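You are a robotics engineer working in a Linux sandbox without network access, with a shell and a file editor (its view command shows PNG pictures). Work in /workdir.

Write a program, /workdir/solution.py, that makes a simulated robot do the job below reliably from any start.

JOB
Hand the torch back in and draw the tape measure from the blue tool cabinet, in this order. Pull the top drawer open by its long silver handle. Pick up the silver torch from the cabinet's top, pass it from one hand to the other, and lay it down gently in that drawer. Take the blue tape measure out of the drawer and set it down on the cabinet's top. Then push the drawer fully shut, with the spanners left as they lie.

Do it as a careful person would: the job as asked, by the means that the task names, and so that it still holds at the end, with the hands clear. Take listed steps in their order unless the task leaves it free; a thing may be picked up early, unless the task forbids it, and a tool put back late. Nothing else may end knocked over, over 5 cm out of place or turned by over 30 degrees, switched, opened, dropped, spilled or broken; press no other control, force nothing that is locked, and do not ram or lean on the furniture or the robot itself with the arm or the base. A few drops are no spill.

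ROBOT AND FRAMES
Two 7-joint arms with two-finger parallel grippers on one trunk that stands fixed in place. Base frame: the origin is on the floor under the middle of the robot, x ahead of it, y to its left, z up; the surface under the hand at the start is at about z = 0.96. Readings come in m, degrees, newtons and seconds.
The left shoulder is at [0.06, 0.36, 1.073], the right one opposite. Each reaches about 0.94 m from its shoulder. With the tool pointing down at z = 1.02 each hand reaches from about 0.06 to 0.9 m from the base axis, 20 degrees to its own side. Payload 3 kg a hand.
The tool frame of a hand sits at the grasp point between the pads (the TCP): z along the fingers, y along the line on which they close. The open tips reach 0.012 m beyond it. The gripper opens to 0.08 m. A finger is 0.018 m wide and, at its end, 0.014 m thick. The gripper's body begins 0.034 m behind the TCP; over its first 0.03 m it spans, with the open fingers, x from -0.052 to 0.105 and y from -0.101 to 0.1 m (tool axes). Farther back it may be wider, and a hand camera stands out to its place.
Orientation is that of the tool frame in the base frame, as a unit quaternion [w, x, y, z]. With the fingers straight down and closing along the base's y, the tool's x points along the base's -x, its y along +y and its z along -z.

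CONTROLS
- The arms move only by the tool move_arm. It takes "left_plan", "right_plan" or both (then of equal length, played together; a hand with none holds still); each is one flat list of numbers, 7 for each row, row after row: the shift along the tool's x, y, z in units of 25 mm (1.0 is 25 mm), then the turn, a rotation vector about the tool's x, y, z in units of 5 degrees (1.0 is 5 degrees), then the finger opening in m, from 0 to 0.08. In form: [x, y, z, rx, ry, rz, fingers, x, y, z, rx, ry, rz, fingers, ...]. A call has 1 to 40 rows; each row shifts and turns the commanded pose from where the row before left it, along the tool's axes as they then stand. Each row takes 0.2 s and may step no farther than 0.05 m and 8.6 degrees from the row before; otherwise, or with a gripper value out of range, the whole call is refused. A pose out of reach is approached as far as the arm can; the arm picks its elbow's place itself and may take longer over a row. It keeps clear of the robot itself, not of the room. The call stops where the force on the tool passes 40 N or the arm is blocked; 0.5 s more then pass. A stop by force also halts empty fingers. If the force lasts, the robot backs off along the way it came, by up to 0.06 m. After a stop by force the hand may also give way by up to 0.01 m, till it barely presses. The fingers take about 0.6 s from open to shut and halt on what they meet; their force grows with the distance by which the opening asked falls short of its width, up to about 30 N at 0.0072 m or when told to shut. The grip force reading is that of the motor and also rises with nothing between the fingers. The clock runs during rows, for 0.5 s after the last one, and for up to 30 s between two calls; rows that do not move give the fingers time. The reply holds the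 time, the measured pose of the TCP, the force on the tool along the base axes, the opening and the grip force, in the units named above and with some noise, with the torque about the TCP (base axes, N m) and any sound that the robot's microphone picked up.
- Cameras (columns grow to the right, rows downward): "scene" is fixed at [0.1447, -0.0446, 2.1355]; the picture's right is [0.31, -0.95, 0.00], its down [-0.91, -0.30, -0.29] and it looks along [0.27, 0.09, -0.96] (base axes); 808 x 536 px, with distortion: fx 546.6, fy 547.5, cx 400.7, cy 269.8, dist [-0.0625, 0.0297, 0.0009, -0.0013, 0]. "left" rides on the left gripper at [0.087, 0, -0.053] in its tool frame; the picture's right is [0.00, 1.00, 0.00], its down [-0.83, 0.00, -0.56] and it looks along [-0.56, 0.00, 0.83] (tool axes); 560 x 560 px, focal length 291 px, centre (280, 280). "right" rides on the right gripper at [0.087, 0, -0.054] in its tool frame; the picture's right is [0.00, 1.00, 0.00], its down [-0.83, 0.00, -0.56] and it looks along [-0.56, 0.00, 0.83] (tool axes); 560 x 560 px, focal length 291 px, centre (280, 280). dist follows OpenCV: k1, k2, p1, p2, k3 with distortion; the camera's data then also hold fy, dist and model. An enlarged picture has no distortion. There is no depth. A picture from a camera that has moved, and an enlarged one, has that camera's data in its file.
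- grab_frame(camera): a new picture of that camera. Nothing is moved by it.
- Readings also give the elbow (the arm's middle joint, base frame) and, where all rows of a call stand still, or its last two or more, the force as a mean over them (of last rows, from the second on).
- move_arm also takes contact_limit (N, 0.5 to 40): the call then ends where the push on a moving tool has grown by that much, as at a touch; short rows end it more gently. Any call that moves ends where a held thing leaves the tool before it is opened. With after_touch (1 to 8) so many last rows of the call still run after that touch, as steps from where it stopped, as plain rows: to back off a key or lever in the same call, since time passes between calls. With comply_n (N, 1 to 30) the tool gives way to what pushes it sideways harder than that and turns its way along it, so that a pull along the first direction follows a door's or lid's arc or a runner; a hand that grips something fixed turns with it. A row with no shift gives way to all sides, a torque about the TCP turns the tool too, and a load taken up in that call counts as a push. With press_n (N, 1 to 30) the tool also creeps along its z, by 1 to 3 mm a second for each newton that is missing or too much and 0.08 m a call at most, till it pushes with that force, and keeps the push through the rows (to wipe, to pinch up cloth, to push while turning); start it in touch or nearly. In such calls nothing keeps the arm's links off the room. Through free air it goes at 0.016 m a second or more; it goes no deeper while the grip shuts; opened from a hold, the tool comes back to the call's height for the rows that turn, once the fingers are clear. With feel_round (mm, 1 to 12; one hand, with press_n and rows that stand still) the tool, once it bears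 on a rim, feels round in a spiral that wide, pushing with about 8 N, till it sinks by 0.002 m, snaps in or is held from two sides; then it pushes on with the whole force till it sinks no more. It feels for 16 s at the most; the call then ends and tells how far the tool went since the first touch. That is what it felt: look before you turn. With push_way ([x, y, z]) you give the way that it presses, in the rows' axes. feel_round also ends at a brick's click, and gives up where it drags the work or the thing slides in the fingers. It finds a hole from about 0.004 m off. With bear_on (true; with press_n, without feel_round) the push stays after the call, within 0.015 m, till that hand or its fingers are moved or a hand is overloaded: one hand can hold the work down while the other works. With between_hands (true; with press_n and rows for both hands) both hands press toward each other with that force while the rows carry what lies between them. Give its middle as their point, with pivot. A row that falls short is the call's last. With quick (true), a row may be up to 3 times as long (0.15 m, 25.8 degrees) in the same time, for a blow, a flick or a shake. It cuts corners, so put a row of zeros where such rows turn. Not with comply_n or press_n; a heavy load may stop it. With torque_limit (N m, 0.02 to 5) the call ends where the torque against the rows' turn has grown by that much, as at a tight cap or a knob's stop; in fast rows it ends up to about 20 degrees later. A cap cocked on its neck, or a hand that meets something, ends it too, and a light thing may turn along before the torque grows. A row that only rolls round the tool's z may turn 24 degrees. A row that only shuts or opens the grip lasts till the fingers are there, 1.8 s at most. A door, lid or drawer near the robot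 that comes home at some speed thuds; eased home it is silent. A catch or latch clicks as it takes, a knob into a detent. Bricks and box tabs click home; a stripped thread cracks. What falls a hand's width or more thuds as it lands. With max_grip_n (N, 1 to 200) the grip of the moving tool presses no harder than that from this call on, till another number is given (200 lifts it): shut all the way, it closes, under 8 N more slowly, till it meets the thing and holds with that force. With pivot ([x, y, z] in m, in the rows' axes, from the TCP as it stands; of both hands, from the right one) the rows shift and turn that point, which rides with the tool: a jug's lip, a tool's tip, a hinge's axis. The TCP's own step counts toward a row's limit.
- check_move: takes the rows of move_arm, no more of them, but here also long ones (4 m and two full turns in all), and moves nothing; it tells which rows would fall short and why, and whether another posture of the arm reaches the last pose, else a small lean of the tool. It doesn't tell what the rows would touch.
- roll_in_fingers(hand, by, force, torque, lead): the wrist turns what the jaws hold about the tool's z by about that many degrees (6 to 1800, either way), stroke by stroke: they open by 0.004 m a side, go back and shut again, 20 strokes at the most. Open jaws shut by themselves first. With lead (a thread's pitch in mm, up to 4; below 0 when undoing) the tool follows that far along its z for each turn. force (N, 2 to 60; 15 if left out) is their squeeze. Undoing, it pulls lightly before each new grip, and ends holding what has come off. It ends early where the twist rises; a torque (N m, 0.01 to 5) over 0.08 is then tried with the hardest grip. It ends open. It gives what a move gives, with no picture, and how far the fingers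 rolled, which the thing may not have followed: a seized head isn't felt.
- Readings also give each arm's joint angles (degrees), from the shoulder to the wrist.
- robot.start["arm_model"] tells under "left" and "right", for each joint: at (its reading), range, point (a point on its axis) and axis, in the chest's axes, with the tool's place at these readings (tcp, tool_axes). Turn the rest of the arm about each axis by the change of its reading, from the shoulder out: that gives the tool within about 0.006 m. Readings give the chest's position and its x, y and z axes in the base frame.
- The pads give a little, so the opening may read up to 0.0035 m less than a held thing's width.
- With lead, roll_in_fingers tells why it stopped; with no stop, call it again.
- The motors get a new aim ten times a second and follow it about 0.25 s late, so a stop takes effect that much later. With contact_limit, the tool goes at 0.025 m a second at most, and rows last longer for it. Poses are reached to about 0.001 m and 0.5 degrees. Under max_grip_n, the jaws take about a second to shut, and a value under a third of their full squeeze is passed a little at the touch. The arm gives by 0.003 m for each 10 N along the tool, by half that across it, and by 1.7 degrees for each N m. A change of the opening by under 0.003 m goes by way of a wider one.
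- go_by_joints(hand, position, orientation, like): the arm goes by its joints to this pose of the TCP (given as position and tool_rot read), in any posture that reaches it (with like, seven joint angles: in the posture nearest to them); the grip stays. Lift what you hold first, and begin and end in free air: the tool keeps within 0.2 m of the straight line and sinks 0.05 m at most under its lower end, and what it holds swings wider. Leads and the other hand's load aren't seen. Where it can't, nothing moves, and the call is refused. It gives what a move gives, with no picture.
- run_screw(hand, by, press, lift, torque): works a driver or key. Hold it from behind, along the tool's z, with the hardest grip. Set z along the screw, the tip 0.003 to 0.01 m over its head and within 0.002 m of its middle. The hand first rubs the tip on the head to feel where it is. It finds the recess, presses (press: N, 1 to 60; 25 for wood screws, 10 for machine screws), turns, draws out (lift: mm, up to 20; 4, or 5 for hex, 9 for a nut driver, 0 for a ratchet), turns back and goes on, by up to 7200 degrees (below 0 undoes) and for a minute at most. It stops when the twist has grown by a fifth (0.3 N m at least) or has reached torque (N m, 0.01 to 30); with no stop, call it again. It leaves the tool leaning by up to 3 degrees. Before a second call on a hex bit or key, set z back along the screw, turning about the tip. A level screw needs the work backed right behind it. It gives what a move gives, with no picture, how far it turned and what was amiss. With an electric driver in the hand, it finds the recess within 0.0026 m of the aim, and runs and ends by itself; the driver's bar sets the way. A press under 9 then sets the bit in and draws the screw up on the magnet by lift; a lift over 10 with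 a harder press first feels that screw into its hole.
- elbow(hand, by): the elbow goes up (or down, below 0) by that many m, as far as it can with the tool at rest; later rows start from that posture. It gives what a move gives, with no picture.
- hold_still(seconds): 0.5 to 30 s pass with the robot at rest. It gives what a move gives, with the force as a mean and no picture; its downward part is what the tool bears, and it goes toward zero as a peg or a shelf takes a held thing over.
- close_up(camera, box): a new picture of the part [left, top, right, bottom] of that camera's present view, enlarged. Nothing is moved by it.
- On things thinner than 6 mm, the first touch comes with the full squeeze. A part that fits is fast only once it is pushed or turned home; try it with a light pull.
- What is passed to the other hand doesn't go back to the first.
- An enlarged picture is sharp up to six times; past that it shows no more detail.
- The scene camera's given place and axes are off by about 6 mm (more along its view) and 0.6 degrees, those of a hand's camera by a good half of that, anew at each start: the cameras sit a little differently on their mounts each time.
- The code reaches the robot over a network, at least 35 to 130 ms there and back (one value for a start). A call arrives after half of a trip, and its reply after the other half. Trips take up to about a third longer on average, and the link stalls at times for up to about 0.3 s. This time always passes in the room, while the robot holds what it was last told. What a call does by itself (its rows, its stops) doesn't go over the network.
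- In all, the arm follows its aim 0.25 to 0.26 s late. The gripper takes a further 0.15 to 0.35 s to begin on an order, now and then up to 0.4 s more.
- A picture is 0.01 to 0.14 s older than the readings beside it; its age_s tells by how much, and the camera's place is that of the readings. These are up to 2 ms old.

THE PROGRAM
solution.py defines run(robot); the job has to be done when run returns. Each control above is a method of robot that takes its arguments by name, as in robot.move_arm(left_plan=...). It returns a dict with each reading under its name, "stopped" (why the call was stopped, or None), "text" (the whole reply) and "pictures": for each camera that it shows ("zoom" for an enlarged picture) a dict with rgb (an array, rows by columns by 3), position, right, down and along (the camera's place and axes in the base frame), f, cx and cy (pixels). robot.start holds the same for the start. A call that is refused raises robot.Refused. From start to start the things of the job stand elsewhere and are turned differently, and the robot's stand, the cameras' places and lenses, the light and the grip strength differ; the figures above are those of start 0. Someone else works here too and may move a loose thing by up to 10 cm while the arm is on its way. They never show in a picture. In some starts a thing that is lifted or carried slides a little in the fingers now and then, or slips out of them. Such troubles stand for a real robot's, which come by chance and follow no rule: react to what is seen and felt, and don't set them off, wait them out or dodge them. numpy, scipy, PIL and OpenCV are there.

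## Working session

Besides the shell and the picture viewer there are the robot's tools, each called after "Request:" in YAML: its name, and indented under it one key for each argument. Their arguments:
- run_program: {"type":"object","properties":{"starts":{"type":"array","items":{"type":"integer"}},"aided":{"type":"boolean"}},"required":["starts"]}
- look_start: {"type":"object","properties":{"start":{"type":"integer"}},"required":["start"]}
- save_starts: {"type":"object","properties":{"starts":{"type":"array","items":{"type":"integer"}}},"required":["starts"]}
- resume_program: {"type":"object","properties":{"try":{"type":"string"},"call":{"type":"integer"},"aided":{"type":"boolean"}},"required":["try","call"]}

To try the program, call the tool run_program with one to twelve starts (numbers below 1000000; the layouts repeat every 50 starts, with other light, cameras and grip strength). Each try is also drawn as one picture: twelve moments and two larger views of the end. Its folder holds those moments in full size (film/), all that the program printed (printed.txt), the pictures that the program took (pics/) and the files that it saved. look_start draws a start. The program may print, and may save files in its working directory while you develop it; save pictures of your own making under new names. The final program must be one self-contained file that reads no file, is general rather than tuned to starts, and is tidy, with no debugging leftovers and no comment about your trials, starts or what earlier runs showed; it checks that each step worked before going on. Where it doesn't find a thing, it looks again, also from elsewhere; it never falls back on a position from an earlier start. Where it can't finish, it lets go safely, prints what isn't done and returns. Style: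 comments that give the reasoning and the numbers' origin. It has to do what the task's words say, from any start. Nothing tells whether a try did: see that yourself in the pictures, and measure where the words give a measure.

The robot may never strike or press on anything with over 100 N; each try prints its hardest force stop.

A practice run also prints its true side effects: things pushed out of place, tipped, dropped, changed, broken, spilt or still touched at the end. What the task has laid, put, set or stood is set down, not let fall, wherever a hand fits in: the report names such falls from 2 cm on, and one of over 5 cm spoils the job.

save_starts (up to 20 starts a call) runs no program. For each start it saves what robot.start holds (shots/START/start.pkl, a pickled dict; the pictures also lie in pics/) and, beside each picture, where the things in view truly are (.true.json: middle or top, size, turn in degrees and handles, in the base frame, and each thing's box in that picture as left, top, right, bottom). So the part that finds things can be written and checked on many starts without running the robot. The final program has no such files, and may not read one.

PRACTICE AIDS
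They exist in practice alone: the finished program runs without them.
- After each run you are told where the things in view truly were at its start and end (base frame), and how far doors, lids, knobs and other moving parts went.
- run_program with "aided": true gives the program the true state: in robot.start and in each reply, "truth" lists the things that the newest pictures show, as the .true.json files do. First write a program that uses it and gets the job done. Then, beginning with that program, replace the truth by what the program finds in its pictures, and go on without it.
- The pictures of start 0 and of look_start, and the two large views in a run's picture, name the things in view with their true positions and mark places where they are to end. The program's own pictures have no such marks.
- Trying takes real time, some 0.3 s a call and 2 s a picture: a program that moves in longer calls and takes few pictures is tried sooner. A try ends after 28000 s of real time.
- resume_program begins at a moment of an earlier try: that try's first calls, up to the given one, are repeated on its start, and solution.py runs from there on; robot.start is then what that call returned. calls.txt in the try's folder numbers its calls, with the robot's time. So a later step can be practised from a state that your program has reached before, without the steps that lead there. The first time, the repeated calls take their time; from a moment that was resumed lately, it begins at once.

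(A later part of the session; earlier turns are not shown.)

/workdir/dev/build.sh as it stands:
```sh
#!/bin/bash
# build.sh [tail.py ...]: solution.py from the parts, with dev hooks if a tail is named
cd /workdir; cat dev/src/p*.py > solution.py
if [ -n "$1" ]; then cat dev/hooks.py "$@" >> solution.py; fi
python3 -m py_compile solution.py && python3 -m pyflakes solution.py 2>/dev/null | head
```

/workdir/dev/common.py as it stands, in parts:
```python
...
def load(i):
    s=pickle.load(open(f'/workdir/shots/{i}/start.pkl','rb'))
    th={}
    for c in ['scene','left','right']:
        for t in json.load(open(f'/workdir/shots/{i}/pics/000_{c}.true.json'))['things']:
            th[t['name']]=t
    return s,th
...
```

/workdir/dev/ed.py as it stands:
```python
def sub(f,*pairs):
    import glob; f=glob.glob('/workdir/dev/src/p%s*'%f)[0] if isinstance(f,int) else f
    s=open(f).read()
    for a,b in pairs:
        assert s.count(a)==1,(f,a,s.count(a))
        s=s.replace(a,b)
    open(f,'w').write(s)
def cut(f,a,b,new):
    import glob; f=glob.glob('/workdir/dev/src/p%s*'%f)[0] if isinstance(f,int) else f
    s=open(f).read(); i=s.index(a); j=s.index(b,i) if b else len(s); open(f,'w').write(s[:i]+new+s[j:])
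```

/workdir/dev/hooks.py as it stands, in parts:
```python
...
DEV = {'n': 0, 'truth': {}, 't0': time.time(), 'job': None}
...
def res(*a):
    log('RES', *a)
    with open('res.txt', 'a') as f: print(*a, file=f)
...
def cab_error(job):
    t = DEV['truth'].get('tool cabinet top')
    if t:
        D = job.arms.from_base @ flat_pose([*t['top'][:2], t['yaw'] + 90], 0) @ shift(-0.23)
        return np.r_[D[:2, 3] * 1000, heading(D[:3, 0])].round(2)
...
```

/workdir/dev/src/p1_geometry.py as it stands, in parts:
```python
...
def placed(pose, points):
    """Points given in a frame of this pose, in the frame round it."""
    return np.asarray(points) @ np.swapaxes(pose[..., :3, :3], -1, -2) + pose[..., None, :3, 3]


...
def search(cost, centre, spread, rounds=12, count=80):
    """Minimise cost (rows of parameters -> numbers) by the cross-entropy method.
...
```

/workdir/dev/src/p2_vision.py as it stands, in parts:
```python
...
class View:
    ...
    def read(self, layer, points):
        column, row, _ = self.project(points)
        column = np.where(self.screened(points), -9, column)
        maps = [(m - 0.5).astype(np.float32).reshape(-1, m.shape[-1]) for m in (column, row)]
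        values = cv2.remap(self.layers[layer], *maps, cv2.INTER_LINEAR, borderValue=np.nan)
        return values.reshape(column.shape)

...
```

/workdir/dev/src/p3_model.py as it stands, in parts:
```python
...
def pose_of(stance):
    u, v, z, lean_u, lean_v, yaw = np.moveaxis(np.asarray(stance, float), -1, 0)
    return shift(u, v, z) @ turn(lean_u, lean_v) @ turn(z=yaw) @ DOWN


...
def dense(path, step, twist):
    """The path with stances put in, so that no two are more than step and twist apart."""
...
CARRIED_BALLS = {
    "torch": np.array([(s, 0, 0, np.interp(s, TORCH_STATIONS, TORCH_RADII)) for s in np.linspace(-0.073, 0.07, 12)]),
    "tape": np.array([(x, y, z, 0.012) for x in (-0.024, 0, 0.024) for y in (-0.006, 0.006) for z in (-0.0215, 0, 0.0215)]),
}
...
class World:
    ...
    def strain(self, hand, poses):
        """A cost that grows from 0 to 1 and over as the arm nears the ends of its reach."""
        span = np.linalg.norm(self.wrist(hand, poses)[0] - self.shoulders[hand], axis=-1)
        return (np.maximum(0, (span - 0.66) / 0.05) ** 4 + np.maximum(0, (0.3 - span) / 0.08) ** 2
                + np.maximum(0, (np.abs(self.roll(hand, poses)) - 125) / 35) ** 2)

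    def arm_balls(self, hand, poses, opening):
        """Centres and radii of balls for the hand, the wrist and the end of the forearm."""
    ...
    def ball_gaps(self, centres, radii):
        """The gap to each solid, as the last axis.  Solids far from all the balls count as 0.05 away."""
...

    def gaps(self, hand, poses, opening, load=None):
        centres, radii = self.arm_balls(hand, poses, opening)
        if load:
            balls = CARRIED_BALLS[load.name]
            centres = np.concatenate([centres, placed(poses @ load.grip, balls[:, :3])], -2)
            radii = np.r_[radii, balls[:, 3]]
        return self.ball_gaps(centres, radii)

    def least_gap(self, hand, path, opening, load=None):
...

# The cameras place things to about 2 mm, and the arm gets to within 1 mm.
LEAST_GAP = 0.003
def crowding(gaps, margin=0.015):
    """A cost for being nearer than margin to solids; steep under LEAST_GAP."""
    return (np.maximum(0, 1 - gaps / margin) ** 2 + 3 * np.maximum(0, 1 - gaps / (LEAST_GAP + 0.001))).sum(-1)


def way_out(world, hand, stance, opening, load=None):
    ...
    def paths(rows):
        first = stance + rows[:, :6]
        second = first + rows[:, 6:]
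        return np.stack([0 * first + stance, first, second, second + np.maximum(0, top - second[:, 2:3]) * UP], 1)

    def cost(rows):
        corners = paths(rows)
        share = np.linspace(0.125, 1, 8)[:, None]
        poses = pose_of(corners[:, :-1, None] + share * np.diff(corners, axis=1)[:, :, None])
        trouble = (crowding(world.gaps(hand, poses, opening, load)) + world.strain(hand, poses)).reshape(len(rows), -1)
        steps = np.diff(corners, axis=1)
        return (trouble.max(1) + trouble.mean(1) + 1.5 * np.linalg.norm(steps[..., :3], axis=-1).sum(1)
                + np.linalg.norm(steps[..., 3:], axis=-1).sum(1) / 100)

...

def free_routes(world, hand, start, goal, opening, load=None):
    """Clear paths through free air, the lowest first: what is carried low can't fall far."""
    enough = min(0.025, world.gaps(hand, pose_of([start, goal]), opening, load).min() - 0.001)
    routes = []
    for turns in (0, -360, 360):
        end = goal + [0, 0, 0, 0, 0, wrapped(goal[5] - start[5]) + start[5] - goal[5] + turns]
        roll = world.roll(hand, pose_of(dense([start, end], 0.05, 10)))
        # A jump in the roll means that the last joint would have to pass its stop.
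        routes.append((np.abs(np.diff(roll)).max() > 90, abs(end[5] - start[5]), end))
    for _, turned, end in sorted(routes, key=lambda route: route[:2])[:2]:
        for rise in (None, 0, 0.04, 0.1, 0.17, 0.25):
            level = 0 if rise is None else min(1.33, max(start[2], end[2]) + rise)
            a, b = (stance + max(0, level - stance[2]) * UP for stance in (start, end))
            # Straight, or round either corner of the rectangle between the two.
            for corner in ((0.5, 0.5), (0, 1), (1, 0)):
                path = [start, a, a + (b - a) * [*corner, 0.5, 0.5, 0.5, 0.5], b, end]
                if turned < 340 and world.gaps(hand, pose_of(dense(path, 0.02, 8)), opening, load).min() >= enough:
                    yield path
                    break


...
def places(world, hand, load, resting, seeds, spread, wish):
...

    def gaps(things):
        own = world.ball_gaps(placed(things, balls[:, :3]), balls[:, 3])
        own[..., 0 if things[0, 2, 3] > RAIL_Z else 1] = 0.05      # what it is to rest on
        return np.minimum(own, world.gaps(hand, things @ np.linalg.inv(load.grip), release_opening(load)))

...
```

```bash
cd /workdir && sed -n 1,270p dev/src/p5_job.py
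```

```text
# ---------------------------------------------------------------- the job

TOP_AREA = (0.02, DEPTH - 0.02, 0.02 - HALF_WIDTH, HALF_WIDTH - 0.02)
FIND = {"torch": find_torch, "tape": find_tape}
SCORE = {"torch": torch_score, "tape": tape_score}
# Fits of a lower quality than this are taken for chance likenesses.
SURE = {"torch": 0.5, "tape": 0.28, "oil can": 0.4, "jug": 0.2, "cabinet": 0.3}
# From a pinch on the handle: back off it, and up over all that stands on the cabinet.
OFF_HANDLE = np.array([-0.03 * INWARD, -0.03 * INWARD + 0.345 * UP])
# Joint angles for a level hand, with the wrist turned over, and for one that points down.
# Left to itself the arm may bend the wrist the other way, where it soon meets its stop.
LEVEL_POSTURE = [40, -30, 15, 150, -110, 50, 40]
UPRIGHT_POSTURE = [-30, -30, 0, 110, 0, 95, -10]


def level_of(pose):
    return MAT_Z if pose[2, 3] > RAIL_Z else FLOOR_Z


class Job:
    def __init__(self, robot):
        self.arms = Arms(robot)
        self.world = None
        self.on_handle = None       # the hand that holds the handle
        self.passed_to = None       # the hand that has taken the torch over

    # ------------------------------------------------------------ getting about

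    def route(self, hand, way):
        """A clear path to where the way begins, and the way as it goes on from there; None if out of reach."""
        arms = self.arms
        failed = []
        for path in free_routes(self.world, hand, arms.at[hand], way[0], *arms.outfit(hand)):
            onward = np.array(way) + (path[-1] - way[0])
            if failed.count(path[-1][5]) < 3:
                if arms.can_follow(hand, [*path[1:], *onward[1:]]):
                    return path, onward
                failed.append(path[-1][5])
        return None

    def go(self, hand, way):
        """Move to the beginning of the way and return the way; None if that or the way can't be done."""
        arms, route = self.arms, self.route(hand, way)
        if route is None:
            return None
        path, way = route
        stances = dense(path, 0.035, 8)
        for first in range(1, len(stances), 12):
            if not arms.move(hand, stances[first:first + 12]):
                return None
            arms.raise_elbow(hand, self.world.wrist(hand, pose_of(arms.at[hand]))[2][2])
        return way if len(way) == 1 or arms.can_follow(hand, way[1:]) else None

    def parking(self, hand):
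        """Stances high up on the hand's own side, out of the other's way and view."""
        shoulders = self.world.shoulders
        ahead = heading(shoulders["left"] - shoulders["right"]) - 90
        bearing = wrapped(heading(-(shoulders["left"] + shoulders["right"])) - ahead)
        for outward, reach in ((35, 0.38), (20, 0.42), (50, 0.42)):
            angle = ahead + np.clip(bearing + MIRROR[hand] * outward, -90, 90)
            spot = placed(flat_pose([*shoulders[hand][:2], angle], 1.3), [(reach, 0, 0)])[0]
            yield np.r_[spot, 0, 0, angle - 20 * MIRROR[hand]]

    def park(self, hand):
        for stance in self.parking(hand):
            if np.linalg.norm((stance - self.arms.at[hand])[:3]) < 0.01 or self.go(hand, [stance]) is not None:
                return
        raise Stuck(f"the {hand} hand could not be moved aside")

    def leave(self, hand):
        """Bring the hand up out from among things."""
        arms = self.arms
        if arms.load[hand]:
            arms.move(hand, [arms.at[hand] + 0.005 * UP], step=0.003)
        way = way_out(self.world, hand, arms.at[hand], *arms.outfit(hand))
        if way is None or not arms.move(hand, way[1:], step=0.01):
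            raise Stuck(f"the {hand} hand found no clear way out")

    # ------------------------------------------------------------ looking

    def view(self, hand, **enlarged):
        view = self.arms.view(hand, **enlarged)
        view.screens = self.world.screens()
        return view

    def view_from(self, hand, eyes, target):
        """A list with a picture of the target from the first of these places that the hand can get to."""
        for eye in eyes:
            stance = looking(eye, target, down=[1, 0, 1])
            free = self.world.gaps(hand, pose_of(stance), WIDE).min() > 0.02 and self.world.strain(hand, pose_of(stance)) < 2
            if free and self.go(hand, [stance]) is not None:
                return [self.view(hand)]
        return []

    def views_of_top(self, hands, sideways=0.15):
        """One picture from the left by the first hand, and one from the right by the second."""
        views = []
        for hand, v in zip(hands, (sideways, -sideways)):
            eyes = [(u, v + shunt, z) for u, z in ((0, 1.38), (-0.1, 1.36), (-0.2, 1.33)) for shunt in (0, -v, v)]
            views += self.view_from(hand, eyes, (0.2, 0.6 * v, MAT_Z))
        return views

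    def views_of_drawer(self, hand):
        """Pictures one by one: two of the open part from above, then low ones under the top."""
        front = -self.world.opening
        for v in (0.12, -0.12):
            eyes = [(front + u, v + shunt, 1.25) for u in (0.03, 0.1, -0.05) for shunt in (0, -0.5 * v)]
            yield self.view_from(hand, eyes, (front / 2 + 0.02, 0.7 * v, FLOOR_Z))
        for v in (-0.15, 0.15, 0):
            eyes = [(u, v, z) for u, z in ((-0.19, 1.02), (-0.22, 1.06), (-0.16, 1.08))]
            yield self.view_from(hand, eyes, (0.03, v, FLOOR_Z))

    def survey(self):
        """Find the cabinet, take its frame for the working one, and find what stands on it."""
        arms, pictures = self.arms, self.arms.robot.start["pictures"]
        spot = find_cabinet([View(pictures["scene"], np.eye(4))]
                            + [View(pictures[hand], np.eye(4), arms.mount[hand]) for hand in HANDS])
        for yaw in (0, 40):
            if spot is None:
                # Look again from higher up, and then more to the sides.
                for hand in HANDS:
                    arms.move(hand, [np.r_[0.4, 0.25 * MIRROR[hand], 1.4, 0, -10, yaw * MIRROR[hand]]])
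                spot = find_cabinet([arms.view(hand) for hand in HANDS])
        if spot is None:
            raise Stuck("the cabinet was not found")
        arms.reframe(spot)
        # Until the top has been seen, the hands keep above anything that could stand on it.
        self.world = World(arms.shoulders())
        for hand in HANDS:
            arms.move(hand, [arms.at[hand] + max(0, 1.27 - arms.at[hand][2]) * UP])
        for sideways in (0.15, 0.22):
            views = self.views_of_top(HANDS, sideways)
            spot, quality = refine_cabinet(views) if views else (None, 0)
            if quality > SURE["cabinet"]:
                break
        else:
            raise Stuck("the cabinet's rim could not be made out")
        arms.reframe(spot)
        self.world.shoulders = arms.shoulders()
        for view in views:
            view.reframe(spot)
        self.note_top(views)

    def note_top(self, views):
        things = self.world.things
        for name, (pose, quality) in (("oil can", find_oil_can(views)), ("jug", find_jug(views)),
                                      ("torch", find_torch(views, TOP_AREA, MAT_Z))):
            if quality > SURE[name]:
                things[name] = pose

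    def look_in_drawer(self, hand):
        """Find the spanners and the tape measure."""
        world, views = self.world, []
        for count, view in enumerate(self.views_of_drawer(hand)):
            views += view
            if count > 0 and view:
                pose, quality = find_tape(views, world.drawer_area(0.015), FLOOR_Z)
                # Under the top it is worth a low look even if a part of it has been seen.
                if quality > SURE["tape"] and (pose[0, 3] < 0 or count > 2):
                    world.things["tape"] = pose
                    break
        world.spanners = find_spanners(views, world.drawer_area(0.01)) if views else []

    # ------------------------------------------------------------ the drawer

    def room_for_drawer(self):
        """How far the drawer can come out before it gets near the foot of an arm."""
        for opening in np.arange(0.05, TRAVEL - 0.004, 0.002):
            for u, v, _ in self.world.shoulders.values():
                for front, half, radius in ((HANDLE_U, HANDLE_HALF, 0.093), (0, 0.32, 0.097)):
                    if np.hypot(max(0, front - opening - u), max(0, abs(v) - half)) < radius:
                        return opening - 0.002
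        return opening

    def grip_handle(self, opening):
        """Pinch the handle from above and below, at a place from where it can be slid to this opening."""
        arms, world = self.arms, self.world
        middle = (world.shoulders["left"] + world.shoulders["right"]) / 2
        for hand in HANDS:
            for each in HANDS:
                self.park(each)
            arms.opening[hand] = 0.06
            # A third of the way to its shoulder, the wrist has room between that and the robot's middle post.
            best = middle[1] + 0.3 * (world.shoulders[hand][1] - middle[1])
            spots = [v for v in best + np.arange(-0.51, 0.5, 0.03) if abs(v) < HANDLE_HALF - 0.025]
            for v in sorted(spots, key=lambda v: abs(v - best))[:8]:
                pinch = np.array([HANDLE_U + 0.004 - world.opening, v, HANDLE_Z, 0, -90, -90 * MIRROR[hand]])
                way, end = pinch + OFF_HANDLE, pinch + (world.opening - opening) * INWARD
                if not (arms.swing(hand, way[1], LEVEL_POSTURE)
                        and arms.can_follow(hand, [way[0], pinch, end, *end + OFF_HANDLE])):
                    continue
                if (arms.move(hand, [way[0] + 0.15 * UP]) and arms.move(hand, way[:1], step=0.015)
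                        and arms.move(hand, [pinch], touch=8) and abs(arms.set_fingers(hand, 0) - HANDLE_THICK) < 0.004):
                    self.on_handle = hand
                    return
                arms.set_fingers(hand, 0.06)
                arms.move(hand, way, step=0.015)
            arms.swing(hand, next(self.parking(hand)), UPRIGHT_POSTURE)
        raise Stuck("the drawer's handle could not be gripped")

    def slide_drawer(self, opening):
        """Move the drawer, by the hand on its handle, to this opening or till it meets something."""
        arms, world, hand = self.arms, self.world, self.on_handle
        start, was = arms.at[hand], world.opening
        shut = arms.pose(hand)[0, 3] + was
        # Slowly through the catch in the first and last 0.02 m, and where it comes near the robot.
        if opening > was:
            legs = (0.02, 0.004, None), (opening - 0.03, 0.008, None), (opening, 0.003, 10)
        else:
            legs = (max(opening, 0.025), 0.008, None), (opening, 0.002, 20)
        for out, step, touch in legs:
            goal = [start + (was - out) * INWARD]
            # A tightly folded arm may be taken for blocked; it then goes on under a force limit.
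            if not arms.move(hand, goal, step, touch) and not touch:
                arms.move(hand, goal, 0.004, 20)
        world.slide_drawer(shut - arms.pose(hand)[0, 3])

    def release_handle(self):
        arms, hand = self.arms, self.on_handle
        if hand:
            arms.set_fingers(hand, 0.06)
            self.on_handle, way = None, arms.at[hand] + OFF_HANDLE
            if not (arms.move(hand, [way[0], way[0] + 0.1 * UP], step=0.015) and arms.move(hand, way[1:])):
                self.leave(hand)
            arms.opening[hand] = WIDE
            if not arms.swing(hand, next(self.parking(hand)), UPRIGHT_POSTURE):
                self.park(hand)

    def move_drawer(self, opening, tolerance):
        for _ in range(3):
            self.grip_handle(opening)
            self.slide_drawer(opening)
            self.release_handle()
            if abs(self.world.opening - opening) < tolerance:
                return
        raise Stuck(f"the drawer stopped {self.world.opening:.3f} m out")

    def open_drawer(self):
        self.move_drawer(self.room_for_drawer(), 0.02)

    def shut_drawer(self):
        # Aiming 0.003 past shut brings it up against its stop.
        self.move_drawer(-0.003, 0.005)

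    # ------------------------------------------------------------ picking up and setting down

    def look_for(self, name, hand):
        """Search the top and the drawer for a thing that isn't where it was thought to be."""
        world = self.world
        world.things.pop(name, None)
        self.park(OTHER[hand])
        self.arms.opening[hand] = WIDE

        def sightings(sideways):
            views = self.views_of_top((hand, hand), sideways)
            if views:
                yield FIND[name](views, TOP_AREA, MAT_Z)
            views = []
            for view in self.views_of_drawer(hand):
                views += view
                if view:
                    yield FIND[name](views, world.drawer_area(0.015), FLOOR_Z)

        for sideways in (0.15, 0.24):
            best = None, -np.inf
            for sighting in sightings(sideways):
                best = max(best, sighting, key=lambda fit: fit[1])
                # A doubtful fit is only taken once everywhere else has been looked at.
                if best[1] > SURE[name] + 0.2:
                    break
```

```bash
cd /workdir && sed -n 271,530p dev/src/p5_job.py
```

```text
            if self.note(name, *best):
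                return
        raise Stuck(f"the {name} was not found")

    def note(self, name, pose, quality):
        if quality > SURE[name]:
            self.world.things[name] = pose
        return quality > SURE[name]

    def look_again(self, hand, name):
        """Bring a thing's place up to date from where the hand is; it is forgotten if it has gone."""
        world = self.world
        pose = world.things[name]
        views = [self.view(hand, near=pose[:3, 3], size=0.12 if name == "torch" else 0.07)]
        if np.isfinite(views[0].read("light", placed(pose, CARRIED_BALLS[name][:, :3]))).mean() < 0.6:
            return

        def nearby(rows):
            return shift(rows[..., 0], rows[..., 1]) @ shift(*pose[:3, 3]) @ turn(z=rows[..., 2]) @ shift(*-pose[:3, 3]) @ pose

        row, cost = search(lambda rows: -SCORE[name](views, nearby(rows)), [0, 0, 0], [0.003, 0.003, 3], count=48)
        if self.note(name, nearby(row), -cost) and np.hypot(*row[:2]) < 0.006 and abs(row[2]) < 8:
            return
        # Someone may have moved it by up to 0.1.
        del world.things[name]
        level = level_of(pose)
        whole = TOP_AREA if level == MAT_Z else world.drawer_area(0.015)
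        area = np.clip(np.repeat(pose[:2, 3], 2) + [-0.12, 0.12, -0.12, 0.12], np.repeat(whole[::2], 2), np.repeat(whole[1::2], 2))
        self.note(name, *FIND[name]([self.view(hand), *views], area, level))

    def reach_for(self, name, hands):
        """Take one of the hands to the beginning of its way to the best grasp.  Returns both."""
        world, arms = self.world, self.arms
        for grasp in sorted((grasp for hand in hands for grasp in grasps(world, hand, name)), key=lambda grasp: grasp.cost):
            way = way_out(world, grasp.hand, grasp.stance, grasp.opening)
            if way is not None:
                self.park(OTHER[grasp.hand])
                arms.opening[grasp.hand] = grasp.opening
                way = self.go(grasp.hand, way[::-1])
                if way is not None:
                    return grasp, way
        raise Stuck(f"no hand can get at the {name} where it lies")

    def close_in(self, grasp, way):
        """Go down the way, watching the thing, and shut the fingers on it.  Backs out if that fails."""
        world, arms, hand, name = self.world, self.arms, grasp.hand, grasp.load.name
        planned, done, correction = world.things[name], [], np.zeros(6)
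        for stance in way[1:]:
            if not done or np.linalg.norm(arms.at[hand][:3] - done[-1][:3]) > 0.015:
                self.look_again(hand, name)
            if name not in world.things:
                break
            correction[:2] = (world.things[name] - planned)[:2, 3]
            turned = np.linalg.norm(turn_of(np.linalg.inv(planned) @ world.things[name]))
            if np.linalg.norm(correction) > 0.008 or turned > 8:
                break
            done.append(arms.at[hand])
            if not arms.move(hand, [stance + correction], step=0.005, touch=6):
                del world.things[name]
                break
        else:
            width = arms.set_fingers(hand, 0)
            if abs(width - grasp.load.width) < 0.008 or not grasp.firm and width > 0.02:
                arms.load[hand] = grasp.load._replace(width=width)
                del world.things[name]
                return True
            arms.set_fingers(hand, grasp.opening)
            del world.things[name]
        arms.move(hand, done[::-1], step=0.01)
        return False

    def pick_up(self, name, hands):
        for _ in range(6):
            if name not in self.world.things:
                self.look_for(name, hands[0])
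            grasp, way = self.reach_for(name, hands)
            if self.close_in(grasp, way):
                self.leave(grasp.hand)
                return grasp
        raise Stuck(f"the {name} could not be gripped")

    def measure_torch(self, giver):
        """Update how the torch sits in the giver's fingers, from the other hand's side view of it."""
        load, tool = self.arms.load[giver], self.arms.pose(giver)
        views = [self.view(OTHER[giver])]

        def grips(rows):
            # Between flat pads it can shift two ways and turn about the line on which they close.
            return PAD @ shift(rows[..., 0], 0, rows[..., 1]) @ turn(y=rows[..., 2]) @ np.linalg.inv(PAD) @ load.grip

        def score(rows):
            return torch_score(views, tool @ grips(rows), 0.002) - 0.03 * np.linalg.norm(rows / (0.01, 0.005, 10), axis=1)

        grid = lattice(np.arange(-0.03, 0.031, 0.003), np.arange(-0.009, 0.013, 0.003), np.arange(-40, 41, 4))
        row, quality = best_fits(score, grid, [0.002, 0.002, 2], tries=3)[0]
        if quality > 0.3:
            self.arms.load[giver] = load._replace(grip=grips(row))
        return quality > 0.3 and bool(np.any(np.abs(row) > (0.01, 0.008, 10)))

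    def set_down(self, hand, find_places):
        """Set the load down at the best place that can be reached, and bring the hand up again."""
        world, arms = self.world, self.arms
        for _ in range(5):
            load = arms.load[hand]
            for stance, pose in find_places(load):
                way = way_out(world, hand, stance + 0.006 * UP, load.width, load)
                way = None if way is None else self.go(hand, way[::-1])
                if way is not None:
                    break
            else:
                continue
            # Down till the surface is felt.  What has sagged in the fingers touches early with
            # one end, and a little more force levels it.
            if arms.move(hand, way[1:], step=0.005, touch=4):
                arms.move(hand, [way[-1] - 0.014 * UP], step=0.0015, touch=3)
            if arms.at[hand][2] > way[-1][2]:
                arms.move(hand, [arms.at[hand] + (way[-1][2] - 0.008 - arms.at[hand][2]) * UP], step=0.0015, touch=5)
            # It is only let go where it has under 0.012 left to fall.
            if np.linalg.norm(arms.at[hand][:3] - (way[-1] - 0.006 * UP)[:3]) > 0.012:
                self.leave(hand)
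                continue
            arms.load[hand] = None
            arms.set_fingers(hand, release_opening(load))
            world.things[load.name] = pose
            self.leave(hand)
            arms.opening[hand] = WIDE
            self.look_again(hand, load.name)
            return
        raise Stuck(f"the {arms.load[hand].name} could not be set down")

    # ------------------------------------------------------------ the torch and the tape measure

    def pass_torch(self, giver):
        world, arms, taker = self.world, self.arms, OTHER[giver]
        for _ in range(4):
            self.park(taker)
            arms.opening[taker] = WIDE
            part = free_part(arms.load[giver])
            for stance, roll, pitch in meetings(world, giver, arms.load[giver], part):
                if self.go(giver, [stance]) is None:
                    continue
                world.things["torch"] = arms.pose(giver) @ arms.load[giver].grip
                taking = taking_over(world.things["torch"], part, roll, pitch)
                try:
                    way = self.go(taker, stance_of(taking @ shift(z=np.array([-0.09, 0]))))
                finally:
                    del world.things["torch"]
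                if way is not None:
                    break
            else:
                continue
            if self.measure_torch(giver):
                continue
            torch = arms.pose(giver) @ arms.load[giver].grip
            taking = taking_over(torch, part, roll, pitch)
            if (arms.move(taker, [stance_of(taking, way[1][5])], step=0.005, touch=5)
                    and abs(arms.set_fingers(taker, 0) - part[1]) < 0.006):
                arms.load[giver] = None
                grip = np.linalg.inv(taking_over(np.eye(4), part, 0, pitch))
                arms.load[taker] = Load("torch", grip, part[1])
                arms.set_fingers(giver, WIDE)
                self.passed_to = taker
                arms.move(giver, [stance_of(pose_of(arms.at[giver]) @ shift(z=-0.09), arms.at[giver][5])], step=0.015)
                self.park(giver)
                return
            arms.set_fingers(taker, WIDE)
            arms.move(taker, way[:1], step=0.015)
        raise Stuck("the torch could not be passed to the other hand")

    def after_drop(self, why):
        print(f"{why}; looking for it")
        for hand in HANDS:
            # Jaws that have snapped shut are opened only once they are clear of everything.
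            self.arms.opening[hand] = WIDE if self.arms.width(hand) > 0.015 else 0.02
            if self.arms.at[hand][2] < 1.1:
                self.leave(hand)

    def hand_in_torch(self):
        world = self.world
        self.look_in_drawer("right")
        for _ in range(6):
            try:
                # Once it has been passed, only the hand that took it touches it again.
                hand = self.pick_up("torch", (self.passed_to,) if self.passed_to else HANDS).hand
                if not self.passed_to:
                    self.pass_torch(hand)
                self.set_down(self.passed_to, lambda load: torch_places(world, self.passed_to, load))
            except Dropped as why:
                self.after_drop(why)
                continue
            if "torch" not in world.things:
                self.look_for("torch", self.passed_to)
            if level_of(world.things["torch"]) == FLOOR_Z:
                return
        raise Stuck("the torch could not be laid in the drawer")

    def draw_tape(self):
        world, arms = self.world, self.arms
        for _ in range(7):
            try:
                if "tape" not in world.things:
                    self.look_for("tape", "right")
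                grasp = self.pick_up("tape", HANDS)
                hand = grasp.hand
                held = arms.pose(hand) @ grasp.load.grip
                roll = 90 * round(held[2, 1])
                # What could only be caught by its edge is first brought into the open, for a better grip.
                on_top = grasp.firm or grasp.stance[2] > RAIL_Z
                self.set_down(hand, lambda load: tape_places(world, hand, load, held, roll, on_top))
            except Dropped as why:
                self.after_drop(why)
                continue
            if "tape" not in world.things:
                self.look_for("tape", hand)
            if level_of(world.things["tape"]) == MAT_Z:
                return
        raise Stuck("the tape measure could not be set down on the top")


    def let_go(self):
        """After a step has failed: put down what is held, and take the hands clear."""
        arms = self.arms
        self.release_handle()
        for hand in HANDS:
            if arms.at[hand][2] < RIM_Z + 0.05:
                self.leave(hand)
        for hand in HANDS:
            if arms.load[hand]:
                self.park(OTHER[hand])
                self.set_down(hand, lambda load: top_places(self.world, hand, load))
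        for hand in HANDS:
            self.park(hand)


def run(robot):
    job = Job(robot)
    steps = [("find the cabinet", job.survey), ("open the drawer", job.open_drawer),
             ("pass the torch on and lay it in the drawer", job.hand_in_torch),
             ("set the tape measure on the top", job.draw_tape), ("shut the drawer", job.shut_drawer)]
    for count, (name, step) in enumerate(steps):
        try:
            step()
        except (Stuck, robot.Refused) as why:
            print(f"Not done: {name} ({why}).")
            try:
                if count:
                    job.let_go()
            except (Stuck, robot.Refused) as trouble:
                print(f"The hands could not be taken clear ({trouble}).")
                count = 0
            # Without the cabinet or the open drawer, or with a hand caught, nothing more can be done.
            if count < 2:
                break
    else:
        return
```

```bash
cd /workdir && cat > dev/tail.py <<'EOF'
_print = print
def print(*a, **k):
    if k: _print(*a, **k)
    else: res('PRINT', *a)
_run = run
def run(robot):
    try: _run(robot); res('END')
    except Exception: res(traceback.format_exc()[-900:])
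    try: res('cab', cab_error(DEV['job']), 'elbow-wall %.2f' % DEV.get('wall', 9), 'wall %.0f' % (time.time() - DEV['t0']))
    except Exception: pass
EOF
dev/build.sh dev/tail.py; cat dev/ed.py; cat dev/lg
```

```text
def sub(f,*pairs):
    import glob; f=glob.glob('/workdir/dev/src/p%s*'%f)[0] if isinstance(f,int) else f
    s=open(f).read()
    for a,b in pairs:
        assert s.count(a)==1,(f,a,s.count(a))
        s=s.replace(a,b)
    open(f,'w').write(s)
def cut(f,a,b,new):
    import glob; f=glob.glob('/workdir/dev/src/p%s*'%f)[0] if isinstance(f,int) else f
    s=open(f).read(); i=s.index(a); j=s.index(b,i) if b else len(s); open(f,'w').write(s[:i]+new+s[j:])
#!/bin/bash
# lg START [from-pattern]: compact log of the last run of that start
d=$(ls -d /workdir/runs/*_start$1 | tail -1); sed -n "/${2:-.}/,\$p" $d/log.txt | grep -v '^  view' | sed -E 's/ +/ /g; s/\[ /[/g; s/ \]/]/g; s/stopped in row ([0-9]+) \((left|right) hand\)/STOP\1/; s/; the commanded.*//; s/the force on the tool changed by as much as was asked/touch/' | cut -c1-${3:-200}
```

Request:
run_program:
  starts: [1]
  aided: true

```text
start 1: the program ran to its end; ended at 184 s after 96 calls; force stops 0; side effects: tape measure is still touched; picture: runs/023_start1/film.png
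truly, at the start (base frame, m): top tool cabinet drawer middle [0.671, 0.01, 0.872], slid to 0.0 (shut 0.0, open 0.375); torch middle [0.663, 0.101, 0.982], turned -20.0 degrees; tool cabinet top top [0.77, 0.01, 0.96], turned -90.0 degrees; oil can middle [0.67, -0.24, 1.053], turned -80.0 degrees; measuring jug middle [0.9, -0.23, 1.032], turned -60.0 degrees
truly, at the end (base frame, m): top tool cabinet drawer middle [0.303, 0.01, 0.872], slid to 0.368 (shut 0.0, open 0.375); torch middle [0.316, 0.094, 0.872], turned -176.0 degrees; top tool cabinet drawer inside top [0.393, 0.01, 0.852], turned -90.0 degrees; tape measure middle [0.372, -0.258, 0.895], turned -29.0 degrees; tool cabinet top top [0.77, 0.01, 0.96], turned -90.0 degrees; spanner middle [0.393, -0.157, 0.856], turned 0.0 degrees; spanner middle [0.401, 0.01, 0.856], turned 0.0 degrees; oil can middle [0.67, -0.24, 1.053], turned -80.0 degrees; second tool cabinet drawer middle [0.671, 0.01, 0.779], slid to 0.0 (shut 0.0, open 0.375); polisher switch middle [0.565, -0.67, 0.933], turned to 0.0 degrees (shut 0.0, open 90.0); spanner middle [0.391, 0.177, 0.856], turned -3.0 degrees; third tool cabinet drawer middle [0.671, 0.01, 0.685], slid to 0.0 (shut 0.0, open 0.375)
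truly, parts that move: top tool cabinet drawer slides from 0 (shut) to 375 (open) mm: 0 at the start, 0 to 368 on the way, 368 at the end; polisher switch turns from 0 (shut) to 90 (open) degrees: 0 at the start, 0 to 0 on the way, 0 at the end; second tool cabinet drawer slides from 0 (shut) to 375 (open) mm: 0 at the start, 0 to 0 on the way, 0 at the end; third tool cabinet drawer slides from 0 (shut) to 375 (open) mm: 0 at the start, 0 to 0 on the way, 0 at the end
```

```bash
cd /workdir && dev/sm 23; dev/lg 1 'draw_tape' 220 | head -60
```

```text
== 023_start1
   open 0.368 tape true depth -0.165 lat -0.269 yaw -29 err [-1. -2.] spanners 3
   #59 << slid False [0.168 0.137 1.028 155.577 1.692] true [0.169 0.139 1.031 158.346 45.]
   PRINT Not done: set the tape measure on the top (the left hand found no clear way out).
   PRINT The hands could not be taken clear (the left hand found no clear way out).
   END
   cab [0.97 -0.02 0.35] elbow-wall 0.17 wall 125
 state draw_tape call 78
>> draw_tape [] wall 101
>> reach_for ['tape', ('left', 'right')] wall 101
#80 t156 R n12 [-0.182 -0.197 1.158] [0. 3. 98.] w0.0800 F [-0.2, 0.5, -0.4] q [20 -38 8 140 6 80 -73] 
#81 t159 R n12 [-0.165 -0.505 1.272] [-0. 1. 9.] w0.0800 F [-0.1, 0.4, -1.2] q [-15 -37 -6 124 -4 94 -28] 
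#82 t161 R n4 [-0.162 -0.582 1.301] [-0. 0. -14.] w0.0800 F [-0.3, 0.3, 0.3] q [-21 -30 -8 114 -5 96 -15] 
#84 t164 L n12 [-0.168 0.224 1.194] [-3. 2. -41.] w0.0798 F [0.0, -1.5, -0.5] q [13 -40 5 137 7 84 -26] 
#85 t167 L n12 [-0.157 -0.156 1.079] [-7. 4. -104.] w0.0798 F [0.0, -0.4, 0.4] q [33 7 23 110 5 60 -50] 
#86 t168 L n4 [-0.155 -0.25 1.05] [-8. 5. -120.] w0.0798 F [0.1, -0.5, -0.2] q [38 24 26 94 -2 60 -58] 
<< grasp left cost 3.32 [-0.16 -0.26 0.891 -8.065 4.613 -119.625] open 0.080 w 0.072 firm False
>> look_again ['left', 'tape'] wall 110
 note tape q0.48
<< now [-0.165 -0.269 0.885 -27.298] true [-0.165 -0.269 0.886 -28.654 1.]
#89 t173 L n19 [-0.153 -0.248 0.957] [-8. 4. -120.] w0.0798 F [0.6, -0.6, 0.3] q [38 29 24 99 -5 49 -57] T6 
>> look_again ['left', 'tape'] wall 112
 note tape q0.62
<< now [-0.167 -0.27 0.885 -30.27] true [-0.165 -0.269 0.886 -28.654 1.]
#91 t176 L n9 [-0.158 -0.255 0.919] [-8. 4. -120.] w0.0798 F [0.3, 0.1, 0.6] q [40 33 24 100 -7 45 -56] T6 
>> look_again ['left', 'tape'] wall 114
 note tape q0.78
<< now [-0.167 -0.27 0.885 -28.773] true [-0.165 -0.269 0.886 -28.654 1.]
#93 t178 L n7 [-0.161 -0.26 0.889] [-8. 4. -120.] w0.0798 F [-0.6, -0.4, -0.6] q [41 36 23 99 -8 42 -55] T6 
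#94 t180 L n3 [-0.161 -0.259 0.889] [-8. 4. -120.] w0.0717 F [-1.0, 0.0, -0.6] q [41 36 23 99 -8 42 -55] 
>> leave ['left'] wall 117
#95 t180 L n2 [-0.161 -0.259 0.893] [-8. 4. -120.] w0.0717 F [-0.1, 0.5, -2.6] q [41 36 23 99 -8 43 -55] 
 inhand [2.3 -0.2 -2.2] yaw 0.9 tilt 1 M [0.01, -0.03, 0.03] pics []
RES PRINT Not done: set the tape measure on the top (the left hand found no clear way out).
>> leave ['left'] wall 120
#96 t184 L n2 [-0.16 -0.259 0.898] [-8. 4. -120.] w0.0717 F [1.6, -0.4, -3.0] q [41 35 23 99 -8 43 -55] 
 inhand [1.6 0.4 -2.5] yaw 0.9 tilt 1 M [0.05, 0.0, 0.01] pics []
RES PRINT The hands could not be taken clear (the left hand found no clear way out).
RES END
RES cab [0.97 -0.02 0.35] elbow-wall 0.17 wall 125
```

View /workdir/runs/023_start1/film.png

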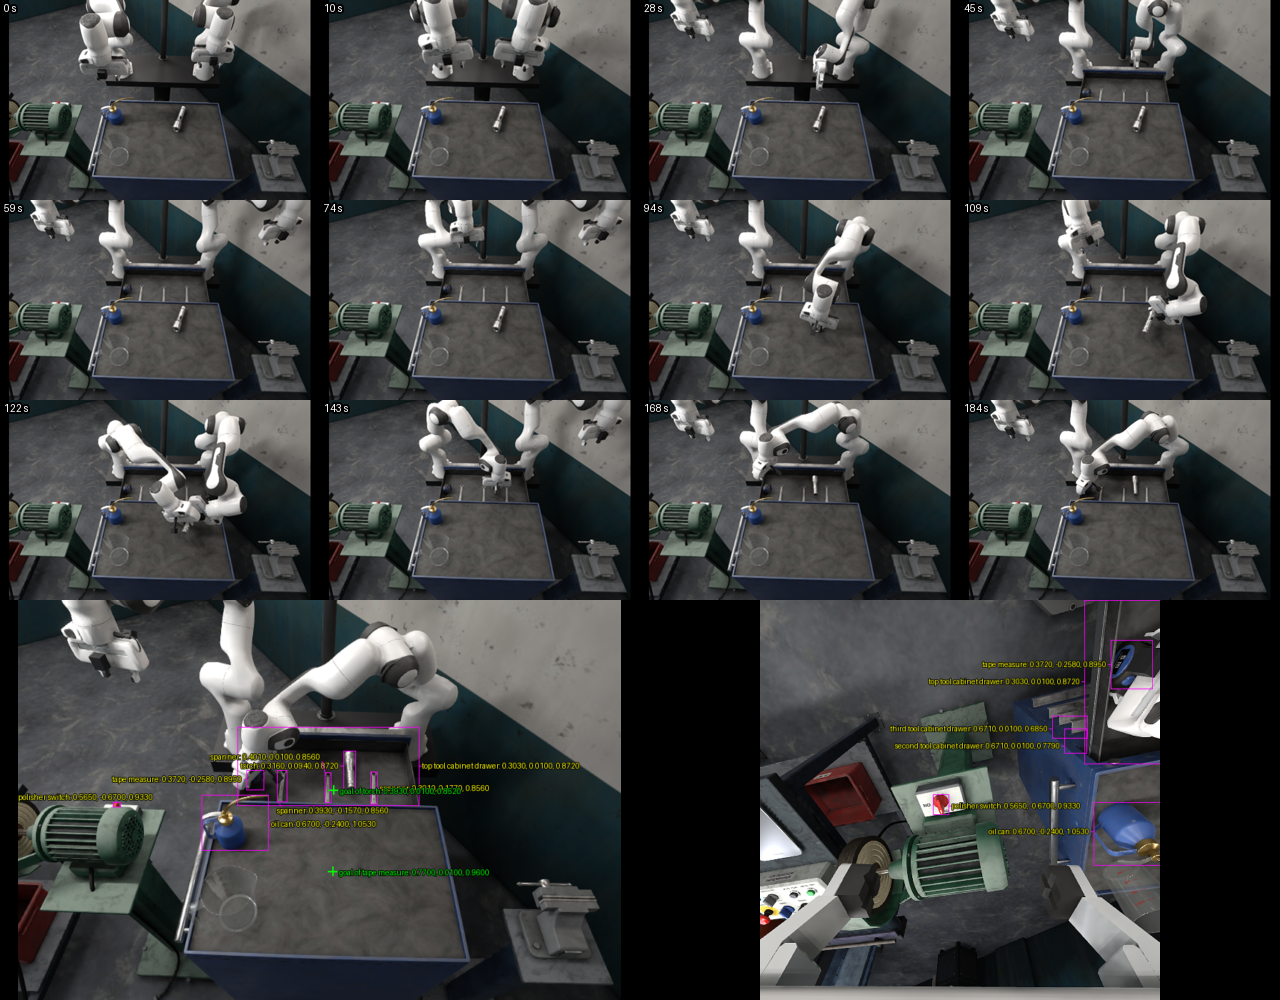

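```bash
cd /workdir && cat > /tmp/e.py <<'EOF'
exec(open('dev/ed.py').read())
cut(3,"    def gaps(self, hand, poses, opening, load=None):","# The cameras place things",'''    def load_gaps(self, name, poses):
        balls = CARRIED_BALLS[name]
        return self.ball_gaps(placed(poses, balls[:, :3]), balls[:, 3])

    def gaps(self, hand, poses, opening, load=None):
        """The arm's gap to each solid, and after these the load's."""
        gaps = self.ball_gaps(*self.arm_balls(hand, poses, opening))
        return np.concatenate([gaps, self.load_gaps(load.name, poses @ load.grip)], -1) if load else gaps


''')
cut(3,"    def cost(rows):\n        corners = paths(rows)","def free_routes",'''    # What is touched at the outset, as the ground under a load, only must not be come nearer to.
    outset = world.gaps(hand, pose_of(stance), opening, load)
    leeway = np.maximum(0, LEAST_GAP + 0.001 - outset)

    def least_gap(path):
        return (world.gaps(hand, pose_of(dense(path, 0.006, 3)), opening, load) + leeway).min()

    def cost(rows):
        corners = paths(rows)
        share = np.linspace(0.125, 1, 8)[:, None]
        poses = pose_of(corners[:, :-1, None] + share * np.diff(corners, axis=1)[:, :, None])
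        trouble = crowding(world.gaps(hand, poses, opening, load) + leeway) + world.strain(hand, poses)
        steps = np.diff(corners, axis=1)
        return (trouble.max((1, 2)) + trouble.mean((1, 2)) + 1.5 * np.linalg.norm(steps[..., :3], axis=-1).sum(1)
                + np.linalg.norm(steps[..., 3:], axis=-1).sum(1) / 100)

    # Straight up, back along the fingers, and level towards the robot as from under the top.
    back = -pose_of(stance)[:3, 2]
    guesses = np.array([[*first, 0, 0, 0, *second, 0, 0, 0] for first, second in (
        ((0, 0, 0.02), (0, 0, 0.03)), (0.03 * back, 0.04 * back), ((-0.05, 0, 0.002), (-0.09, 0, 0.02)))])
    guesses = guesses[np.argsort(cost(guesses))]
    if least_gap(paths(guesses)[0]) >= np.clip(outset.min() - 0.0005, LEAST_GAP, 0.01):
        return paths(guesses)[0]
    for guess in guesses:
        row, _ = search(cost, guess, [0.015, 0.015, 0.008, 4, 4, 5, 0.025, 0.025, 0.015, 5, 5, 8], rounds=14, count=64)
        if least_gap(paths(row[None])[0]) >= LEAST_GAP:
            return paths(row[None])[0]
    return None


''')
sub(3,('''    balls = CARRIED_BALLS[load.name]

    def gaps(things):
        own = world.ball_gaps(placed(things, balls[:, :3]), balls[:, 3])
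''','''    def gaps(things):
        own = world.load_gaps(load.name, things)
'''))
EOF
python3 /tmp/e.py; grep -n "least_gap" dev/src/*; dev/build.sh dev/tail.py
```

```text
dev/src/p3_model.py:235:    def least_gap(path):
dev/src/p3_model.py:252:    if least_gap(paths(guesses)[0]) >= np.clip(outset.min() - 0.0005, LEAST_GAP, 0.01):
dev/src/p3_model.py:256:        if least_gap(paths(row[None])[0]) >= LEAST_GAP:
```

Request:
run_program:
  starts: [1,5,6,7,8,9]
  aided: true

```text
start 1: the program ran to its end; ended at 327 s after 166 calls; force stops 0; side effects: none; picture: runs/024_start1/film.png
truly, at the start (base frame, m): top tool cabinet drawer middle [0.671, 0.01, 0.872], slid to 0.0 (shut 0.0, open 0.375); torch middle [0.663, 0.101, 0.982], turned -20.0 degrees; tool cabinet top top [0.77, 0.01, 0.96], turned -90.0 degrees; oil can middle [0.67, -0.24, 1.053], turned -80.0 degrees; measuring jug middle [0.9, -0.23, 1.032], turned -60.0 degrees
truly, at the end (base frame, m): top tool cabinet drawer middle [0.671, 0.01, 0.872], slid to -0.0 (shut 0.0, open 0.375); tape measure middle [0.722, 0.008, 0.993], turned -17.0 degrees; tool cabinet top top [0.77, 0.01, 0.96], turned -90.0 degrees; polisher switch middle [0.565, -0.67, 0.933], turned to 0.0 degrees (shut 0.0, open 90.0)
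truly, parts that move: top tool cabinet drawer slides from 0 (shut) to 375 (open) mm: 0 at the start, 0 to 368.8 on the way, -0 at the end; polisher switch turns from 0 (shut) to 90 (open) degrees: 0 at the start, 0 to 0 on the way, 0 at the end; second tool cabinet drawer slides from 0 (shut) to 375 (open) mm: 0 at the start, 0 to 0 on the way, 0 at the end

start 5: the program ran to its end; ended at 317 s after 168 calls; force stops 0; side effects: none; picture: runs/024_start5/film.png
truly, at the start (base frame, m): top tool cabinet drawer middle [0.621, -0.04, 0.872], slid to 0.0 (shut 0.0, open 0.375); torch middle [0.642, 0.213, 0.982], turned 12.0 degrees; tool cabinet top top [0.72, -0.04, 0.96], turned -90.0 degrees; oil can middle [0.552, -0.23, 1.053], turned -80.0 degrees; measuring jug middle [0.85, -0.28, 1.032], turned -60.0 degrees
truly, at the end (base frame, m): top tool cabinet drawer middle [0.621, -0.04, 0.872], slid to 0.0 (shut 0.0, open 0.375); torch middle [0.69, 0.205, 0.87], turned 180.0 degrees; tape measure middle [0.675, -0.043, 0.993], turned -164.0 degrees; tool cabinet top top [0.72, -0.04, 0.96], turned -90.0 degrees; polisher switch middle [0.515, -0.72, 0.933], turned to 0.0 degrees (shut 0.0, open 90.0)
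truly, parts that move: top tool cabinet drawer slides from 0 (shut) to 375 (open) mm: 0 at the start, 0 to 306.3 on the way, 0 at the end; polisher switch turns from 0 (shut) to 90 (open) degrees: 0 at the start, 0 to 0 on the way, 0 at the end

start 6: the program ran to its end; ended at 361 s after 172 calls; force stops 0; side effects: none; picture: runs/024_start6/film.png
truly, at the start (base frame, m): top tool cabinet drawer middle [0.771, -0.04, 0.872], slid to 0.0 (shut 0.0, open 0.375); torch middle [0.824, 0.18, 0.982], turned -143.0 degrees; tool cabinet top top [0.87, -0.04, 0.96], turned -90.0 degrees; oil can middle [0.722, -0.23, 1.053], turned -80.0 degrees
truly, at the end (base frame, m): top tool cabinet drawer middle [0.771, -0.04, 0.872], slid to -0.0 (shut 0.0, open 0.375); torch middle [0.774, 0.062, 0.871], turned 171.0 degrees; tape measure middle [0.749, 0.036, 0.993], turned -1.0 degrees; tool cabinet top top [0.87, -0.04, 0.96], turned -90.0 degrees
truly, parts that move: top tool cabinet drawer slides from 0 (shut) to 375 (open) mm: 0 at the start, 0 to 369.6 on the way, -0 at the end; second tool cabinet drawer slides from 0 (shut) to 375 (open) mm: 0 at the start, 0 to 0 on the way, 0 at the end; third tool cabinet drawer slides from 0 (shut) to 375 (open) mm: 0 at the start, 0 to 0 on the way, 0 at the end; fourth tool cabinet drawer slides from 0 (shut) to 375 (open) mm: 0 at the start, 0 to 0 on the way, 0 at the end; vice screw bar turns from 0 (shut) to 200 (open) degrees: 0 at the start, 0 to 0 on the way, 0 at the end

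start 7: the program ran to its end; ended at 244 s after 120 calls; force stops 0; side effects: none; picture: runs/024_start7/film.png
truly, at the start (base frame, m): top tool cabinet drawer middle [0.621, 0.01, 0.872], slid to 0.0 (shut 0.0, open 0.375); torch middle [0.767, 0.26, 0.982], turned -28.0 degrees; tool cabinet top top [0.72, 0.01, 0.96], turned -90.0 degrees; oil can middle [0.62, -0.114, 1.053], turned -80.0 degrees; measuring jug middle [0.85, -0.23, 1.032], turned -60.0 degrees
truly, at the end (base frame, m): top tool cabinet drawer middle [0.621, 0.01, 0.872], slid to 0.0 (shut 0.0, open 0.375); tape measure middle [0.686, 0.066, 0.993], turned 7.0 degrees; tool cabinet top top [0.72, 0.01, 0.96], turned -90.0 degrees; polisher switch middle [0.515, -0.67, 0.933], turned to 0.0 degrees (shut 0.0, open 90.0)
truly, parts that move: top tool cabinet drawer slides from 0 (shut) to 375 (open) mm: 0 at the start, 0 to 328.5 on the way, 0 at the end; polisher switch turns from 0 (shut) to 90 (open) degrees: 0 at the start, 0 to 0 on the way, 0 at the end; polisher mop turns from 0 (shut) to 360 (open) degrees: 0 at the start, 0 to 0 on the way, 0 at the end

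start 8: the program ran to its end; ended at 553 s after 282 calls; force stops 1, the hardest at 40 N; side effects: none; picture: runs/024_start8/film.png
truly, at the start (base frame, m): top tool cabinet drawer middle [0.571, 0.06, 0.872], slid to -0.0 (shut 0.0, open 0.375); torch middle [0.764, 0.035, 0.982], turned -119.0 degrees; tool cabinet top top [0.67, 0.06, 0.96], turned -90.0 degrees; oil can middle [0.57, -0.178, 1.053], turned -80.0 degrees; measuring jug middle [0.8, -0.18, 1.032], turned -60.0 degrees
truly, at the end (base frame, m): top tool cabinet drawer middle [0.571, 0.06, 0.872], slid to -0.0 (shut 0.0, open 0.375); torch middle [0.613, 0.147, 0.872], turned 24.0 degrees; tape measure middle [0.728, -0.18, 0.886], turned 60.0 degrees; tool cabinet top top [0.67, 0.06, 0.96], turned -90.0 degrees; polisher switch middle [0.465, -0.62, 0.933], turned to 0.0 degrees (shut 0.0, open 90.0)
truly, parts that move: top tool cabinet drawer slides from 0 (shut) to 375 (open) mm: -0 at the start, -0 to 255.1 on the way, -0 at the end; polisher switch turns from 0 (shut) to 90 (open) degrees: 0 at the start, 0 to 0 on the way, 0 at the end

start 9: the program ran to its end; ended at 369 s after 218 calls; force stops 0; side effects: none; picture: runs/024_start9/film.png
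truly, at the start (base frame, m): top tool cabinet drawer middle [0.621, 0.01, 0.872], slid to 0.0 (shut 0.0, open 0.375); torch middle [0.815, 0.11, 0.982], turned -146.0 degrees; tool cabinet top top [0.72, 0.01, 0.96], turned -90.0 degrees; oil can middle [0.62, -0.112, 1.053], turned -80.0 degrees; measuring jug middle [0.85, -0.23, 1.032], turned -60.0 degrees
truly, at the end (base frame, m): top tool cabinet drawer middle [0.621, 0.01, 0.872], slid to 0.0 (shut 0.0, open 0.375); torch middle [0.679, 0.103, 0.874], turned 3.0 degrees; tape measure middle [0.672, 0.009, 0.993], turned -102.0 degrees; tool cabinet top top [0.72, 0.01, 0.96], turned -90.0 degrees; polisher switch middle [0.515, -0.67, 0.933], turned to 0.0 degrees (shut 0.0, open 90.0)
truly, parts that move: top tool cabinet drawer slides from 0 (shut) to 375 (open) mm: 0 at the start, 0 to 327 on the way, 0 at the end; vice screw bar turns from 0 (shut) to 200 (open) degrees: 0 at the start, 0 to 0 on the way, 0 at the end; vice jaw slides from 0 (shut) to 80 (open) mm: 0 at the start, 0 to 0 on the way, 0 at the end; polisher switch turns from 0 (shut) to 90 (open) degrees: 0 at the start, 0 to 0 on the way, 0 at the end
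```

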